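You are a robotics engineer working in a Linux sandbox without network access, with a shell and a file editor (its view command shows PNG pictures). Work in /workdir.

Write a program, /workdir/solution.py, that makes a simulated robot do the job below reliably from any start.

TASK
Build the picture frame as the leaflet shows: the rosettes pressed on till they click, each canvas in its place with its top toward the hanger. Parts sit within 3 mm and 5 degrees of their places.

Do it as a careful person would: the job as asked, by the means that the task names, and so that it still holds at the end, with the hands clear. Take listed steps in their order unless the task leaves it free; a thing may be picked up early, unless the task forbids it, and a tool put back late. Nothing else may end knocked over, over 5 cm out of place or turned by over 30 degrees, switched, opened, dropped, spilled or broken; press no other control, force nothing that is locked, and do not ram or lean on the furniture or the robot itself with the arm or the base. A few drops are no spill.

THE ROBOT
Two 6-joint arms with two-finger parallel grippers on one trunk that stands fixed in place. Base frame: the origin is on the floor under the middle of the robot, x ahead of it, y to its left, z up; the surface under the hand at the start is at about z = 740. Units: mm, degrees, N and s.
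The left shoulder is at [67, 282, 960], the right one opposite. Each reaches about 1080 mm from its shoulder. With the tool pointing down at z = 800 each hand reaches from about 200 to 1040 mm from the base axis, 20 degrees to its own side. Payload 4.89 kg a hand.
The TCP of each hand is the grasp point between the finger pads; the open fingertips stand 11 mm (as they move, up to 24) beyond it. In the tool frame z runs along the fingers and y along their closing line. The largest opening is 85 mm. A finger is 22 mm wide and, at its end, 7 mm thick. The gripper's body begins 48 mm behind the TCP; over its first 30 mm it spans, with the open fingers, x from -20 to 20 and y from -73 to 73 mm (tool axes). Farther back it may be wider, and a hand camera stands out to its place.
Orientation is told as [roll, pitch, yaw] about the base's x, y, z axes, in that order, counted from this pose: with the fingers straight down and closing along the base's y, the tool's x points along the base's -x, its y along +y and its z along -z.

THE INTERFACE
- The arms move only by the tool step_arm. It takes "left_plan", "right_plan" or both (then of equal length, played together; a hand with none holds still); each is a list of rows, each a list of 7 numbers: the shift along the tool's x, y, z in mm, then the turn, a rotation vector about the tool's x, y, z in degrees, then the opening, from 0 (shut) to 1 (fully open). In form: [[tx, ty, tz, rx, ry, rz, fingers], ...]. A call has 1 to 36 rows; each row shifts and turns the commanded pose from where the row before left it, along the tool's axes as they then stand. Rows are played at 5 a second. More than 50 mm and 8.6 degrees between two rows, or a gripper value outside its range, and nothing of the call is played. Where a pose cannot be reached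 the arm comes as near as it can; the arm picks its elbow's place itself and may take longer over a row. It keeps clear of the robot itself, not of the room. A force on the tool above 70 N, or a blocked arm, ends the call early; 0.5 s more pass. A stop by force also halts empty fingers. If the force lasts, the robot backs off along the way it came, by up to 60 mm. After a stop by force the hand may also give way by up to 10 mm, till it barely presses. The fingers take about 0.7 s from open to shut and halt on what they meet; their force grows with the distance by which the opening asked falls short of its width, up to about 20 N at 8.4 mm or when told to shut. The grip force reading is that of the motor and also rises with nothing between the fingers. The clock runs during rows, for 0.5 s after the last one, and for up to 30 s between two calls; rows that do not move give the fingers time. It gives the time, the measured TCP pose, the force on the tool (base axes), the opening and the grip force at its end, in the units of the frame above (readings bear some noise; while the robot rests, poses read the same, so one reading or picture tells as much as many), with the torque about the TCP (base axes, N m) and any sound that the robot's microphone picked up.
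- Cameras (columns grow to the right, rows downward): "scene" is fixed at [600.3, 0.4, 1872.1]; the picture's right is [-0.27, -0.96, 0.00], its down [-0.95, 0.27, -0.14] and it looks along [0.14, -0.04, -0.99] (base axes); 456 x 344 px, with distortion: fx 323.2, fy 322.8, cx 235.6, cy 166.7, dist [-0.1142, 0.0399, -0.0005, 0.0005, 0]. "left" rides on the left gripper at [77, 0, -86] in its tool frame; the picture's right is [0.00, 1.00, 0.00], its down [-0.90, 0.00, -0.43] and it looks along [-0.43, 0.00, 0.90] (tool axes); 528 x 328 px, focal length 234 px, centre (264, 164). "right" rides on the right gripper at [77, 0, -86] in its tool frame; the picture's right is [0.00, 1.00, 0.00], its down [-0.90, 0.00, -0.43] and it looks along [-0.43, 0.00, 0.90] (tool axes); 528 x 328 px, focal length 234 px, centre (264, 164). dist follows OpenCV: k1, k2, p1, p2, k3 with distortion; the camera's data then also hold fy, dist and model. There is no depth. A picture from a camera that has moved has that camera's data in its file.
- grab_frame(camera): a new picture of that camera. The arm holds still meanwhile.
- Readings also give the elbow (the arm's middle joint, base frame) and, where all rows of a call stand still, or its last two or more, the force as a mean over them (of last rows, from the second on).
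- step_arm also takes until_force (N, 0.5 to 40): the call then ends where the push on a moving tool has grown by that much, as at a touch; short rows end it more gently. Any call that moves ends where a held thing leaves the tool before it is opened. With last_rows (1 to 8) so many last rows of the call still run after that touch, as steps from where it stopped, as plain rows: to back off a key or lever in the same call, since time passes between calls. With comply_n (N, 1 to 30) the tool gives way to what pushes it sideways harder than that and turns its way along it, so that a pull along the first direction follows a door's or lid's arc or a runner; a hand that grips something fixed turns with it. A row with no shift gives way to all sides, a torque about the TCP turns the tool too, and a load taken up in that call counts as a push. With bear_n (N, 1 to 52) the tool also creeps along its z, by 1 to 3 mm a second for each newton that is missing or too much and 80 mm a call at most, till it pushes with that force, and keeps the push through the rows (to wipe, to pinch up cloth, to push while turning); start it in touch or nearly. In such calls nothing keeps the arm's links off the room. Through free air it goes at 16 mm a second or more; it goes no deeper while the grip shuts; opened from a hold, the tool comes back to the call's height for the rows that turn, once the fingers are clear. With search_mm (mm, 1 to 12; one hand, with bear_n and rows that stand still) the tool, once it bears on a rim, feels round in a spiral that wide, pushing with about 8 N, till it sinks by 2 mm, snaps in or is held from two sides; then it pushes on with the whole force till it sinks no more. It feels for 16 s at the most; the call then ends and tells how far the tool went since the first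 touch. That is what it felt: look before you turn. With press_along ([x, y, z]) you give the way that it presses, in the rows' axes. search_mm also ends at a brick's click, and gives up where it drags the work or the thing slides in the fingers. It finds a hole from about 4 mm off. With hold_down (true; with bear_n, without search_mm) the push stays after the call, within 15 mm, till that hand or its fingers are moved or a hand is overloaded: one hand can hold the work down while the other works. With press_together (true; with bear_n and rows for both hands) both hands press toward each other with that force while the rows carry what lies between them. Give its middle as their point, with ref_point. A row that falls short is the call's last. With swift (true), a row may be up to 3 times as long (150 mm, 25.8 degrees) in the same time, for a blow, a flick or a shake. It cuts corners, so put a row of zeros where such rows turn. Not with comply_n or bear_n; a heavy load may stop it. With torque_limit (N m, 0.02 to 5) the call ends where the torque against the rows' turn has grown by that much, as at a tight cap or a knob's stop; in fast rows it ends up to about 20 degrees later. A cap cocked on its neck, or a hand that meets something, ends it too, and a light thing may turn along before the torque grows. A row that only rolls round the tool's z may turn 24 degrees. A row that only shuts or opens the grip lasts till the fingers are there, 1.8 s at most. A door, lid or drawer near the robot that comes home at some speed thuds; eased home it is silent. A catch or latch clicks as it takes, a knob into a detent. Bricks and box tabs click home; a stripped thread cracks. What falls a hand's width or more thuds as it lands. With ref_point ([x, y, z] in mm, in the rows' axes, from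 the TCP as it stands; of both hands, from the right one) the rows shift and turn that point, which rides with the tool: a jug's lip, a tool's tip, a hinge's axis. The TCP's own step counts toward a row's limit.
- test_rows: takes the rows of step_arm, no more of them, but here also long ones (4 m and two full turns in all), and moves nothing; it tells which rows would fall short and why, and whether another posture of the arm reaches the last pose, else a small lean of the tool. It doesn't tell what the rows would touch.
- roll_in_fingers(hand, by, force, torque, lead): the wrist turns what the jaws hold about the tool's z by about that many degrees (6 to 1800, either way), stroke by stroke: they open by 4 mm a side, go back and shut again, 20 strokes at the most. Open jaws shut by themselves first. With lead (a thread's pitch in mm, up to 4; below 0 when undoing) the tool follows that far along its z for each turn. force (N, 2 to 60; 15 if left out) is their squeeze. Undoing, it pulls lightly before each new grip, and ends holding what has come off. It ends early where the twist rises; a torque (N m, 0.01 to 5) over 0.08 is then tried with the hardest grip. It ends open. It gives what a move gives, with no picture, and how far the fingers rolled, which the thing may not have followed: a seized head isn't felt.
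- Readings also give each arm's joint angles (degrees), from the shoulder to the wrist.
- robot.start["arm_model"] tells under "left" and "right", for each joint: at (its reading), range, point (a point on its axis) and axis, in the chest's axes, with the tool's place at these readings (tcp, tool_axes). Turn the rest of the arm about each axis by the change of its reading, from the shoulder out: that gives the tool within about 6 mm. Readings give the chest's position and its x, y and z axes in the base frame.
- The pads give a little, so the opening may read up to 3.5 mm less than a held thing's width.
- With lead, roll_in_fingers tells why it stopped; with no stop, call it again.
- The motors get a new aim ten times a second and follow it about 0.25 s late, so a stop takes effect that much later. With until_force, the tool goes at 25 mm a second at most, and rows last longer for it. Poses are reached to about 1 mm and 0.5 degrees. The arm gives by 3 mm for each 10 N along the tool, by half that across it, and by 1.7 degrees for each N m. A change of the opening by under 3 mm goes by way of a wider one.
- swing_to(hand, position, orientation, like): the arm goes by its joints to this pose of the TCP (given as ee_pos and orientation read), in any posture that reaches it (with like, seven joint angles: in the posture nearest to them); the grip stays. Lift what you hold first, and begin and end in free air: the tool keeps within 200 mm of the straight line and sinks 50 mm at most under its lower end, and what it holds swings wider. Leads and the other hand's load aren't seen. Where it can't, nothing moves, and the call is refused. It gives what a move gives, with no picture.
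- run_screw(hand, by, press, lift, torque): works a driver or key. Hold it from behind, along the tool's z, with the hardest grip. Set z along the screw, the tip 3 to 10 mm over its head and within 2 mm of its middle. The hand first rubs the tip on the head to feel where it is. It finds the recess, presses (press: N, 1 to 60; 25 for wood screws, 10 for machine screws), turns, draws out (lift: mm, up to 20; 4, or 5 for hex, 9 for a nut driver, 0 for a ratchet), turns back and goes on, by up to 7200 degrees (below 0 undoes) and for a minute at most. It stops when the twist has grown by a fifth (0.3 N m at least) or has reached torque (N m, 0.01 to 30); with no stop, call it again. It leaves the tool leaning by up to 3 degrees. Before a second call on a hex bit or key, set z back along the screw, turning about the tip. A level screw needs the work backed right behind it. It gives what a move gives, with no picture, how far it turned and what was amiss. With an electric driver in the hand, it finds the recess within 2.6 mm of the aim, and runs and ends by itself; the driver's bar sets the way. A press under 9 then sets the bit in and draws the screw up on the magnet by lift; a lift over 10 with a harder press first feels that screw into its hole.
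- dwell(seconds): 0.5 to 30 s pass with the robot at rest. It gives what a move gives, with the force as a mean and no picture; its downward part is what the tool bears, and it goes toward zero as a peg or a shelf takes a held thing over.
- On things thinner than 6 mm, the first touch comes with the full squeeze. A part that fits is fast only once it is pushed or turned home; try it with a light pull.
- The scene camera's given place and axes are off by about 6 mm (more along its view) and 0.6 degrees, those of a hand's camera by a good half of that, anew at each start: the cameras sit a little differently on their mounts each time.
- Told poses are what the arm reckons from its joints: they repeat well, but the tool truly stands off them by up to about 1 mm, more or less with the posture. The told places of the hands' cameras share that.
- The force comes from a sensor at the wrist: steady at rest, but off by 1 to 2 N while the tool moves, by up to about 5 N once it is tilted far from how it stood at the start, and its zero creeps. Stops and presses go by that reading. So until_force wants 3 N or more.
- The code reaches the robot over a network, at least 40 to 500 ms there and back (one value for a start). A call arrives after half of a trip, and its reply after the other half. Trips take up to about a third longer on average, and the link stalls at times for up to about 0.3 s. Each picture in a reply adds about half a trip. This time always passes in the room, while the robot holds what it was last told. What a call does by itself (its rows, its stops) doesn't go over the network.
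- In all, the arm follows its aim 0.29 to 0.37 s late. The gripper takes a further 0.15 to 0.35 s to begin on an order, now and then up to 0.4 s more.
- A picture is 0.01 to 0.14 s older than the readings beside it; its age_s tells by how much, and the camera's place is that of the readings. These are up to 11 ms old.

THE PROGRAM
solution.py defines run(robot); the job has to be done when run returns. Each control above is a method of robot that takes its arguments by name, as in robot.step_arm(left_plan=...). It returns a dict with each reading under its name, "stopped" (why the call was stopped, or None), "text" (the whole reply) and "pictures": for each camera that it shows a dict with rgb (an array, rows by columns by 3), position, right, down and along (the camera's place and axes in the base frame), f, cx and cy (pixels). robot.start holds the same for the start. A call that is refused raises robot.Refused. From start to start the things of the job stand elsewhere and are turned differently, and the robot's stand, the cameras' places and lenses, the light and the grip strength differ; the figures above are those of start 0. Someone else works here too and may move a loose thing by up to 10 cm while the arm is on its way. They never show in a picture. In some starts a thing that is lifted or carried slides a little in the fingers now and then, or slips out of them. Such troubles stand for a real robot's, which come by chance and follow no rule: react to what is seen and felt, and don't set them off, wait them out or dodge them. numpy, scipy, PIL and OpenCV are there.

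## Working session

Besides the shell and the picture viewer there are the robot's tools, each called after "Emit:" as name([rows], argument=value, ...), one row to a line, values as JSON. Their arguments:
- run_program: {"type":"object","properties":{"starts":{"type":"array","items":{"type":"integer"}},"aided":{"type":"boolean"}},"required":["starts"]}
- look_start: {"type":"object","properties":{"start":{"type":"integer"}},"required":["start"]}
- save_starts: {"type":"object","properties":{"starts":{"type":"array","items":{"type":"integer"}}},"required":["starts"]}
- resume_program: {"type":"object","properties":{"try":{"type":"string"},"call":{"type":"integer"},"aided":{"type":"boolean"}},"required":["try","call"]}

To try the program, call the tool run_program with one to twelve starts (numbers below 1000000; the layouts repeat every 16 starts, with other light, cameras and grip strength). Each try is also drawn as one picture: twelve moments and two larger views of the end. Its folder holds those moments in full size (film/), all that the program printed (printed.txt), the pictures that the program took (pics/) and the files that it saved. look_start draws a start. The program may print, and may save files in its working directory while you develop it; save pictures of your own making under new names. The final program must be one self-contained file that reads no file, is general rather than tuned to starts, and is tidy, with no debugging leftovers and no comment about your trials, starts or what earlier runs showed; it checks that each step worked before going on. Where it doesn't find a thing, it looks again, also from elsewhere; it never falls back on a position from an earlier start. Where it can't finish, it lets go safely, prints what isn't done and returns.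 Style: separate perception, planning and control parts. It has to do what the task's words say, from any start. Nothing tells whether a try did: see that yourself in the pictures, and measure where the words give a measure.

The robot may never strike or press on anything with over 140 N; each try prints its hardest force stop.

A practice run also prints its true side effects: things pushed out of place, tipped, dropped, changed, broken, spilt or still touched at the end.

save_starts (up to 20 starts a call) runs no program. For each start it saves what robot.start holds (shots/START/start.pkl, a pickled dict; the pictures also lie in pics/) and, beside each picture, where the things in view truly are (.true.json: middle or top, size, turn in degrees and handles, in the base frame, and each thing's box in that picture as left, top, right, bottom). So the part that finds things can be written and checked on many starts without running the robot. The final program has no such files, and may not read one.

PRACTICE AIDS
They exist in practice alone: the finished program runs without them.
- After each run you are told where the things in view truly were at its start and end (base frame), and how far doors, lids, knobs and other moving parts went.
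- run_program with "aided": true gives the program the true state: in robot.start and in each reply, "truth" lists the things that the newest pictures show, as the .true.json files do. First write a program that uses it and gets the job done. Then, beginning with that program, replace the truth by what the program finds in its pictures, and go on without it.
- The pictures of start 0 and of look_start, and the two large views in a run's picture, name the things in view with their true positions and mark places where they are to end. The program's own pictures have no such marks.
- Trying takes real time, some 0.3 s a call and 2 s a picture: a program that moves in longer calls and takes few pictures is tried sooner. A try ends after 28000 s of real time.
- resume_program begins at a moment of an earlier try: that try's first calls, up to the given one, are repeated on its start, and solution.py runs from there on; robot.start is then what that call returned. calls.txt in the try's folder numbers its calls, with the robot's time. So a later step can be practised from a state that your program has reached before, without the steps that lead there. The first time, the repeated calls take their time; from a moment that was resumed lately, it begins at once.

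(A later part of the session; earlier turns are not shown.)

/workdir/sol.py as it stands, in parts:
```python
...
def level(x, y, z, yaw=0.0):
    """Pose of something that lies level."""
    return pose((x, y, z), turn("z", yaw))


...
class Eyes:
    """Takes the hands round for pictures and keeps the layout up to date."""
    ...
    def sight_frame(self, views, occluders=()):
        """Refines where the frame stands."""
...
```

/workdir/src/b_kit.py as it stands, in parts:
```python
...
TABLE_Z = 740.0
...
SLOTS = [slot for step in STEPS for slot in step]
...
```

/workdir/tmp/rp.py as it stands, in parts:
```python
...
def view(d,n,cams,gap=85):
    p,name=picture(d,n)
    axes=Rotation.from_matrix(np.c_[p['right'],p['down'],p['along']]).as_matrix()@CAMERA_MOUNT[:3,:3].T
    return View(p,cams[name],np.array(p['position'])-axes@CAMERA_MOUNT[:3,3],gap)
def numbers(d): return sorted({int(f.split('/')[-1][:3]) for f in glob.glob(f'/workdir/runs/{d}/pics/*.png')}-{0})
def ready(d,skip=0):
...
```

View /workdir/tmp/a.png

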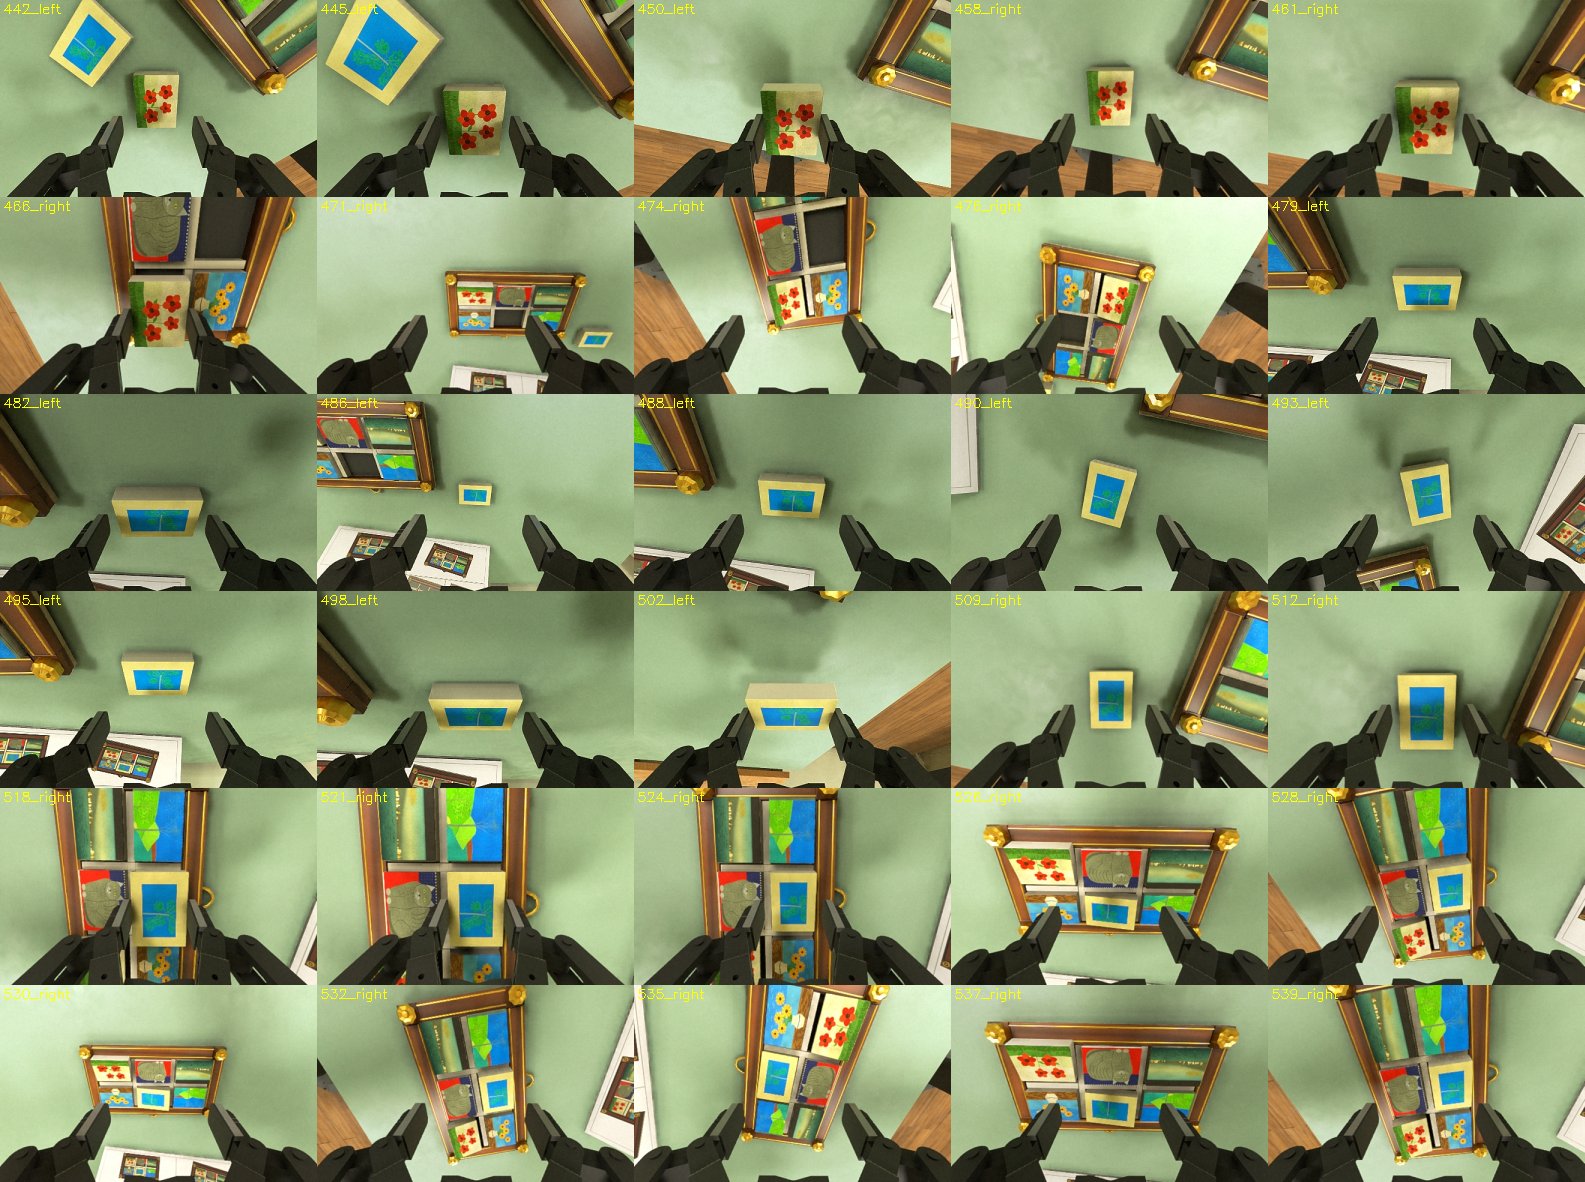

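```bash
cd /workdir && python3 - <<'P'
import cv2,glob,numpy as np
T=[]
for n in (466,518,521,524,537,539):
    im=cv2.imread(glob.glob(f'runs/029_start224/pics/{n}_*.png')[0])
    c=im[40:328,50:480] ; c=cv2.resize(c,None,fx=1.85,fy=1.85,interpolation=cv2.INTER_CUBIC); cv2.putText(c,str(n),(4,18),0,.7,(0,0,255),2); T.append(c)
cv2.imwrite('tmp/a.png',np.vstack([np.hstack(T[i:i+2]) for i in (0,2,4)]))
P
grep -n "def dipping_paths" -A32 src/d_planning.py; grep -n "def canvas_slots" -B28 -A8 src/b_kit.py | head -90; grep -n "def let_go" -A50 src/e_control.py
```

```text
328:    def dipping_paths(self, arm, slot, load):
329-        """The tool's ways to take a canvas into its cell. A corner between dividers is the best to go first."""
330-        corners = sorted(itertools.product((-1, 1), repeat=2), key=lambda corner: slot.seat[:2, 3] @ corner)
331-        paths = ([place @ inverse(load.held) for place in dipping_path(self.layout.seat(slot), corner)]
332-                 for corner in [*corners, (0, 0)])
333-        return [path for path in paths if all(self.has_room(arm, tool, load.width) for tool in path)]
334-
335-    def handover(self, giver, kind, grip):
336-        """How an arm that holds a fallen part by that grip can pass it on, or None."""
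337-        taker = next(arm for arm in self.arms if arm is not giver)
338-        for swing in (0, -20, 20, -40, 40):
339-            place = level(*MEETING_POINT, swing) @ pose(rotation=turn("x", -45 * giver.side))
340-            place = place @ level(0, 0, 0, 90 - 90 * giver.side)
341-            righted_place = place @ kind.stance @ inverse(kind.righted.stance)
342-            for other in fetching_grips_for(kind.righted):
343-                apart = abs(grip.held[0, 3] - other.held[0, 3])
344-                ways = ((giver, place @ grip.held), (taker, righted_place @ other.held))
345-                if apart > 39 and max(grip.held[2, 2], other.held[2, 2]) < -0.999 and all(
346-                        arm.reaches(tool @ pose((0, 0, -back)), 10) for arm, tool in ways for back in (0, MEETING_RUN)):
347-                    return Handover(place, taker, other, righted_place)
348-        return None
349-
350-    def rightings(self, kind):
351-        """The (arm, grip) with which a fallen part can be turned toward upright, cheapest first."""
352-        ways = [(arm, grip) for grip in grips_for(kind) for arm in self.arms]
353-        if kind.upright is not ROSETTE:
354-            return [(arm, grip) for arm, grip in ways if grip.held[2, 2] < -0.999 and self.handover(arm, kind, grip)]
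355-        releases = [tipped(kind, grip) @ grip.held for _, grip in ways]
356-        return [way for way, tool in zip(ways, releases) if tool[2, 2] < -0.37 and (tool @ CAMERA_MOUNT)[2, 3] > 55]
357-
358-    def picking(self, arm, part, grip, way=(0, 0, 0)):
359-        """(turn, slack) with which the arm can take a part by the grip, or None. The part may be thought moved."""
360-        for turned in np.arange(0, 360, part.kind.symmetry):
148-                tip_height=max(1.5, high[2] - low[2] - 22))
149-
150-
151-@cache
152-def stances_of(kind):
153-    """The ways in which a part of that kind can come to lie, upright first."""
154-    axis, to_side, to_back = ("y", 84, 156) if kind is ROSETTE else ("x", 90, 180)
155-    side = make_overturned(kind, "side", turn(axis, to_side))
156-    return kind, side, make_overturned(side, "back", turn(axis, to_back))
157-
158-
159-BOARD = make_board()
160-LONG_RAIL = make_rail("long rail", PEG_X, True, (0, -25, 25, -40, 40, -50, 50, -60, 60, -75, 75, -95, 95))
161-SHORT_RAIL = make_rail("short rail", PEG_Y, False, (0, -20, 20, -40, 40))
162-ROSETTE = make_rosette()
163-LONG_DIVIDER = make_divider("long divider", 114.85, (-CELL_X / 2, CELL_X / 2), True, (0, -20, 20, -65, 65, -95, 95))
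164-SHORT_DIVIDER = make_divider("short divider", 54.9, (0,), False, (0, -21, 21, -28, 28, -40, 40))
165-CANVASES = {motif: make_canvas(motif) for motif in MOTIFS}
166-
167-
168-@dataclass(eq=False)
169-class Slot:
170-    """A place on the board, in the board's frame, and the kind of part that belongs there."""
171-    kind: Kind
172-    seat: np.ndarray
173-    label: str
174-
175-
176:def canvas_slots(motifs, y):
177-    return [Slot(CANVASES[motif], level(x, y, PAD_TOP), motif + " canvas")
178-            for motif, x in zip(motifs, (-CELL_X, 0, CELL_X))]
179-
180-
181-SIDES, ENDS = {-1: "left", 1: "right"}, {-1: "bottom", 1: "top"}
182-STEPS = [
183-    [Slot(LONG_RAIL, level(0, s * PEG_Y, BOARD_TOP), f"{ENDS[s]} rail") for s in ENDS],
184-    [Slot(SHORT_RAIL, level(s * PEG_X, 0, BOARD_TOP, 90), f"{SIDES[s]} rail") for s in SIDES],
123:    def let_go(self, slack):
124-        self.set_opening(self.load.width + slack)
125-        self.load = None
126-        self.rise(30)
127-
128-    def back_off(self):
129-        """Opens and draws back along its fingers."""
130-        self.load = None
131-        self.set_opening(self.gap + WIDE_SLACK)
132-        self.follow([self.tool @ pose((0, 0, -MEETING_RUN))], stride=14)
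133-
134-    def lower(self, height, force=4.0, stride=1.2):
135-        """Goes straight down to that height of the TCP. Returns whether it got there without a touch."""
136-        return not self.follow([raised(self.tool, height - self.tool[2, 3])], stride=stride, until_force=force)
137-
138-    def bear_down(self, rows, force, **options):
139-        self.play(rows, bear_n=force, press_along=[float(v) for v in -self.tool[2, :3]], **options)
140-
141-    def feel_for_pegs(self):
142-        """Bears down and feels round in a spiral until the load sinks in."""
143-        self.bear_down([np.zeros(6)] * 4, 10, search_mm=4)
144-
145-    def slide(self, way):
146-        """Bears down lightly, slides along a way (base frame) and eases off."""
147-        count = int(np.clip(np.linalg.norm(way) / 2, 5, 30))
148-        shares = (0, *[1 / count] * count, 0)
149-        self.bear_down([np.r_[share * way @ self.tool[:3, :3], 0, 0, 0] for share in shares], 3.5)
150-        self.follow([raised(self.tool, 1.2)])
151-
152-    def miss(self, goal):
153-        """How the middle of the load stands off where it would at the goal, and its ends by its yaw."""
154-        now, wanted = self.tool @ self.load.held, goal @ self.load.held
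155-        swing = np.radians(wrap(yaw_of(now) - yaw_of(wanted)))
156-        return now[:3, 3] - wanted[:3, 3], abs(swing) * self.load.kind.size[0] / 2
157-
158-    def settle(self, goal, play):
159-        """Works the load onto its goal. The joints stick, so each try swings those that have to move."""
160-        for attempt in range(7):
161-            shift, swing = self.miss(goal)
162-            tolerance = 0.15 + 0.3 * play + 0.04 * attempt
163-            if swing > tolerance:
164-                aim = self.tool @ twist(untwist(inverse(self.tool) @ goal) * 0.8)
165-                loosen = twist((0, 0, 0, 0, 0, 1.2))
166-            elif np.hypot(*shift[:2]) + swing / 2 > 1.1 * tolerance:
167-                aim, loosen = pose(-0.6 * shift) @ self.tool, pose()
168-            else:
169-                return
170-            self.follow([pose((0, 1.5, 3)) @ aim @ loosen, raised(aim, 1.5), aim])
171-
172-
173-class Hands:
```

View /workdir/tmp/a.png

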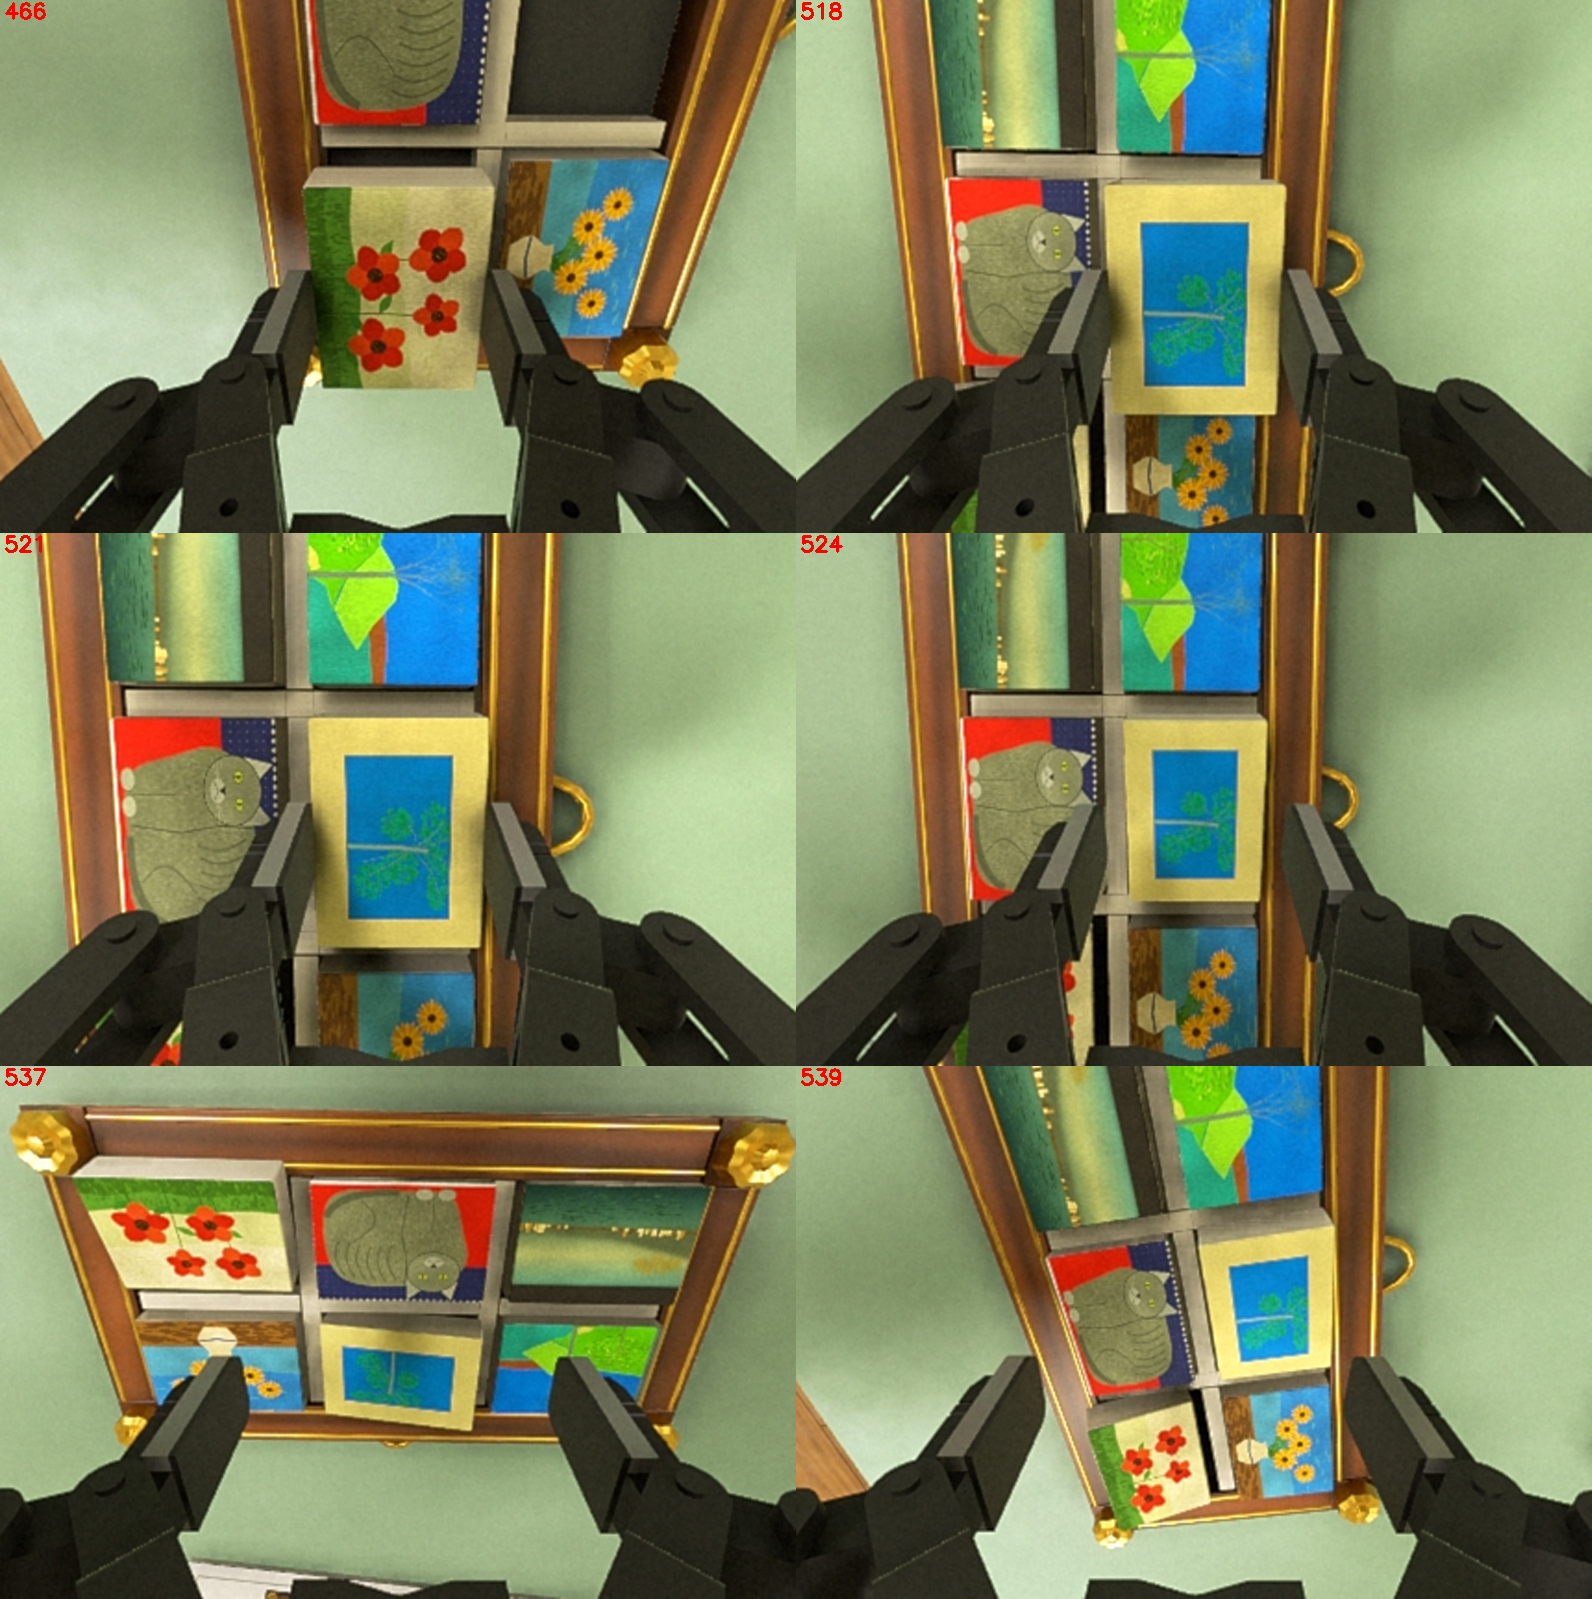

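```bash
cd /workdir && cat > tmp/r029.txt <<'E'
224 898 -64 -91 955 -65 819 -63 889 64 885 -192 886 -64 887 -24 886 -103 917 16 917 -63 915 -144 857 17 856 -63 849 -143
225 856 8 -90 913 8 777 9 845 -119 846 136 844 9 844 -31 845 49 876 89 876 9 874 -71 815 89 815 10 814 -71
226 853 108 -91 774 109 910 107 843 236 839 -19 842 107 841 68 843 147 873 188 873 107 871 28 812 188 812 107 809 29
227 853 1 -89 910 2 773 0 840 129 844 -126 841 2 841 41 842 -38 872 82 872 3 872 -77 809 82 811 2 811 -78
228 848 -100 -88 769 -102 905 -98 841 -228 834 27 838 -99 839 -139 836 -60 865 -19 867 -98 870 -178 804 -20 807 -100 808 -180
229 843 -27 -88 900 -26 764 -31 827 100 837 -155 831 -27 829 13 833 -67 858 54 862 -25 864 -107 797 52 800 -28 803 -107
230 845 28 -90 901 28 765 28 834 -99 833 155 833 29 833 68 833 -11 864 108 863 28 864 -51 803 108 803 29 802 -51
231 871 -45 -89 792 -47 928 -44 858 82 863 -173 859 -45 859 -5 860 -85 888 35 890 -44 890 -124 827 33 829 -45 830 -125
232 928 -90 -96 985 -97 849 -83 905 -216 931 38 917 -88 913 -128 922 -49 956 -13 948 -91 939 -170 895 -6 888 -85 878 -166
233 853 55 -90 910 55 774 56 843 183 841 -72 842 56 842 16 843 96 873 136 872 56 872 -25 812 135 812 56 812 -25
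234 858 -45 -92 780 -42 915 -47 843 -173 852 83 848 -44 849 -4 846 -84 880 34 878 -46 875 -127 820 36 817 -44 814 -124
235 843 60 -92 764 63 900 59 828 -67 837 188 832 60 830 21 834 100 865 139 863 59 859 -19 804 141 802 61 798 -19
E
python3 tmp/chk.py tmp/r029.txt | cut -c1-48
cat > tmp/mkset.py <<'P'
from rp import *
import pickle
from multiprocessing import Pool
def one(a):
    d,row=a
    txt=open(f'/workdir/runs/{d}/printed.txt').read()
    cams,V,L=ready(d,16 if 'do not agree' in txt else 0)
    L.board=level(row[0],row[1],TABLE_Z,row[2])@level(0,-11.5,0); L.fitted={s:s.seat for s in SLOTS}
    N=numbers(d); W=[view(d,n,cams) for n in N[-2:]]
    E=Eyes(None); E.layout=L; E.sight_frame(W); E.sight_frame(W)
    return d,dict(cams=cams,board=L.board,N=N)
if __name__=='__main__':
    jobs=[(f'{r}_start{l.split()[0]}',[float(x) for x in l.split()[1:4]]) for r in ('026','027','029') for l in open(f'r{r}.txt')]
    jobs+=[('028_start51',[857,-1,-90]),('028_start56',[856,-74,-93]),('028_start218',[868,79,-85])]
    pickle.dump(dict(Pool(2).map(one,jobs)),open('set.pkl','wb'))
P
cd tmp && time OMP_NUM_THREADS=1 python3 mkset.py; cd ..; grep -n "def make_canvas" -A22 src/b_kit.py; grep -n "def dipping_path" -B3 -A22 src/d_planning.py | head -40; sed -n 1,22p src/b_kit.py
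```

```text
224 worst 6.7 poppy canvas | raw 6.3 | spine [ 0
225 worst 1.6 cat canvas | raw 2.1 | spine [-0.7
226 worst 1.8 palm canvas | raw 1.8 | spine [1.2
227 worst 2.3 poppy canvas | raw 2.5 | spine [-0
228 worst 1.7 harbour canvas | raw 2.0 | spine [
229 worst 2.6 poppy canvas | raw 2.1 | spine [-0
230 worst 1.9 poppy canvas | raw 1.8 | spine [-1
231 worst 1.8 poppy canvas | raw 1.6 | spine [-0
232 worst 1.7 palm canvas | raw 2.0 | spine [-1.
233 worst 1.4 hill canvas | raw 2.1 | spine [-0.
234 worst 1.8 sunflower canvas | raw 2.2 | spine
235 worst 1.7 poppy canvas | raw 1.7 | spine [0.
mean [[-0.5 -0.5 -0.4 -0.5 -0.7 -0.3 -0.5 -0.6 -
 [-0.2 -0.2  0.1  0.4  0.7  0.  -0.9 -0.4 -1.7]]
126:def make_canvas(motif):
127-    shape = Shape(2.0)
128-    shape.block((-35, -25, 0), (35, 25, CANVAS_HEIGHT))
129-    shape.patches, shape.picture = [(WHITE, 0, 0, 36, 26)], motif_picture(motif)
130-    grips = tuple((0, yaw, 70.0 if yaw % 180 else 50.0) for yaw in range(0, 360, 90))
131-    return Kind(motif + " canvas", shape, (70, 50, CANVAS_HEIGHT), symmetry=360, grips=grips, tip_height=9.0,
132-                motif=motif, release_height=CANVAS_RELEASE)
133-
134-
135-def make_overturned(righted, name, rotation):
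136-    """A part that has fallen on another face, as a kind of its own."""
137-    kind = righted.upright
138-    shape = rosette_shape(0) if kind is ROSETTE else kind.shape
139-    points = shape.edges[0] @ rotation.T
140-    low, high = points.min(0), points.max(0)
141-    stance = pose((*-(low + high)[:2] / 2, -low[2]), rotation)
142-    shape, width = shape.moved(stance), high[1] - low[1]
143-    if kind is ROSETTE:
144-        shape.solids, width = [apply(stance, (0, 0, 5.5)) + np.outer((-1, 1), (3.5, 8, 3.5))], kind.grips[0][2]
145-    shifts = CANVAS_END_GRIPS if kind.motif else [x for x, yaw, _ in kind.grips if yaw == 0]
146-    return Kind(f"{kind.name} on its {name}", shape, tuple(high - low), symmetry=360, righted=righted, stance=stance,
147-                grips=tuple((x, yaw, width) for x in shifts for yaw in (0, 180)),
148-                tip_height=max(1.5, high[2] - low[2] - 22))
325-        points = apply(raised(tool, 3.5), hand_points(width))
326-        return arm.reaches(tool, spare=-5) and is_clear(points, self.layout.ideal_frame(), -0.5)
327-
328:    def dipping_paths(self, arm, slot, load):
329-        """The tool's ways to take a canvas into its cell. A corner between dividers is the best to go first."""
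330-        corners = sorted(itertools.product((-1, 1), repeat=2), key=lambda corner: slot.seat[:2, 3] @ corner)
331-        paths = ([place @ inverse(load.held) for place in dipping_path(self.layout.seat(slot), corner)]
332-                 for corner in [*corners, (0, 0)])
333-        return [path for path in paths if all(self.has_room(arm, tool, load.width) for tool in path)]
334-
335-    def handover(self, giver, kind, grip):
336-        """How an arm that holds a fallen part by that grip can pass it on, or None."""
337-        taker = next(arm for arm in self.arms if arm is not giver)
338-        for swing in (0, -20, 20, -40, 40):
339-            place = level(*MEETING_POINT, swing) @ pose(rotation=turn("x", -45 * giver.side))
340-            place = place @ level(0, 0, 0, 90 - 90 * giver.side)
341-            righted_place = place @ kind.stance @ inverse(kind.righted.stance)
342-            for other in fetching_grips_for(kind.righted):
343-                apart = abs(grip.held[0, 3] - other.held[0, 3])
344-                ways = ((giver, place @ grip.held), (taker, righted_place @ other.held))
345-                if apart > 39 and max(grip.held[2, 2], other.held[2, 2]) < -0.999 and all(
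346-                        arm.reaches(tool @ pose((0, 0, -back)), 10) for arm, tool in ways for back in (0, MEETING_RUN)):
347-                    return Handover(place, taker, other, righted_place)
348-        return None
349-
350-    def rightings(self, kind):
--
539-        return level(*self.OFFSETS[list(np.unravel_index(chance.argmax(), chance.shape))], 0)
540-
541-
542:def dipping_path(seat, corner):
543-    """Poses of a canvas that dip one of its corners into the cell, push the walls aside with it, and level it."""
544-    low = pose((35 * corner[0], 25 * corner[1], 0))
545-    dipped = low @ pose(rotation=turn("y", 6 * corner[0]) @ turn("x", -8.5 * corner[1])) @ inverse(low)
546-    stations = ((-2.0, 30, dipped), (-2.0, 15, dipped), (-2.0, 6.5, dipped), (1.4, 6.5, dipped), (1.4, 6.5, pose()),
547-                (0.1, 6.5, pose()), (0.1, CANVAS_RELEASE, pose()))
548-    return [seat @ pose((*np.multiply(corner, push), height)) @ tilt for push, height, tilt in stations]
549-
550-
551-def yaw_and_lean(tool):
# ======================================================================================
# The kit: its parts and where the leaflet puts them
# ======================================================================================
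# A part's own frame lies in the middle of its underside, x along its length. The y axis of
# the board points to the hanger, and that of a canvas to the top of its picture.

TABLE_Z = 740.0
BOARD_TOP, PAD_TOP, PEG_TOP = 7.55, 10.3, 29.0
PEG_X, PEG_Y = 127.55, 67.7
CELL_X, CELL_Y = 79.7, 29.85
RAIL_HALF_WIDTH, RAIL_HEIGHT = 11.55, 13.7
DIVIDER_HALF_WIDTH, DIVIDER_HEIGHT, NOTCH_HALF_WIDTH = 4.0, 12.65, 4.55
CANVAS_HEIGHT, CANVAS_RELEASE, CANVAS_END_GRIPS = 17.4, 3.2, (-21, 21)
HANGER = (0.0, 97.0, 4.0)
PEGS = list(itertools.product((-PEG_X, PEG_X), (-PEG_Y, PEG_Y)))
CELLS = list(itertools.product((-CELL_X, 0.0, CELL_X), (-CELL_Y, CELL_Y)))

GREEN, WOOD, PAD, BROWN = (135, 170, 130), (187, 171, 109), (53, 56, 44), (105, 72, 39)
GOLD, WHITE, HOLE = (155, 124, 28), (194, 196, 164), (35, 22, 12)

#MOTIFS#

real	4m16.271s
user	8m2.575s
sys	0m2.536s
```

```bash
cd /workdir && ls && wc -l src/*.py && cat build.sh && cat tmp/rp.py
```

```text
bak
build.sh
dv.py
ev.sh
ex1.py
lg.sh
pics
runs
shots
show.py
sm.py
sol.py
solution.py
src
start0
tmp
xlib.py
   207 src/a_geometry.py
   254 src/b_kit.py
   824 src/c_perception.py
   586 src/d_planning.py
    99 src/dev.py
   221 src/e_control.py
    32 src/exp.py
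    25 src/exp2.py
    14 src/exp3.py
   506 src/f_job.py
    67 src/inject.py
  2835 total
#!/bin/bash
# build.sh [dev tail ...]
cd /workdir
python3 - "$@" <<'P'
import sys,glob
s=''.join(open(f).read() for f in sorted(glob.glob('src/[a-g]_*.py'))).replace('#MOTIFS#',open('src/motifs.txt').read())
open('sol.py','w').write(s.rstrip()+'\n')
open('solution.py','w').write(s.rstrip()+'\n'+''.join('\n\n'+open(f).read() for f in sys.argv[1:]))
P
"""replay helpers for clean runs: views from pics/*.json"""
import sys,json,glob,numpy as np,cv2
sys.path.insert(0,'/workdir'); from sol import *
np.set_printoptions(precision=2,suppress=True,linewidth=200)
def picture(d,n):
    f=glob.glob(f'/workdir/runs/{d}/pics/{n:03d}_*.json'); f=[x for x in f if 'true' not in x][0]
    p=json.load(open(f)); p['rgb']=cv2.imread(f[:-5]+'.png')[...,::-1].copy(); return p,f.split('_')[-1][:-5]
def view(d,n,cams,gap=85):
    p,name=picture(d,n)
    axes=Rotation.from_matrix(np.c_[p['right'],p['down'],p['along']]).as_matrix()@CAMERA_MOUNT[:3,:3].T
    return View(p,cams[name],np.array(p['position'])-axes@CAMERA_MOUNT[:3,3],gap)
def numbers(d): return sorted({int(f.split('/')[-1][:3]) for f in glob.glob(f'/workdir/runs/{d}/pics/*.png')}-{0})
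def ready(d,skip=0):
    cams={k:Camera(CAMERA_MOUNT) for k in ('left','right')}; N=numbers(d)[skip:]
    V=[view(d,n,cams) for n in N[:8]]; m=TableMap(V)
    board=detect(m,V,{BOARD:1},m.top)[0].place; rest=[view(d,n,cams) for n in N[8:24]]
    close=[]
    for name in ('right','left'):
        own=[v for v in rest if v.camera is cams[name] and v.gap==85][:8]; b=calibrate(own,board); close+=own
        if b is not None: board=b
    board=board@level(0,0,0,0 if hanger_side(close,board)>0 else 180)
    return cams,V,Layout(board,TableMap(V))
def show(p): return f'{p.kind.name} {p.place[:2,3].round()} {yaw_of(p.place):.0f} s={p.score:.2f}'
```

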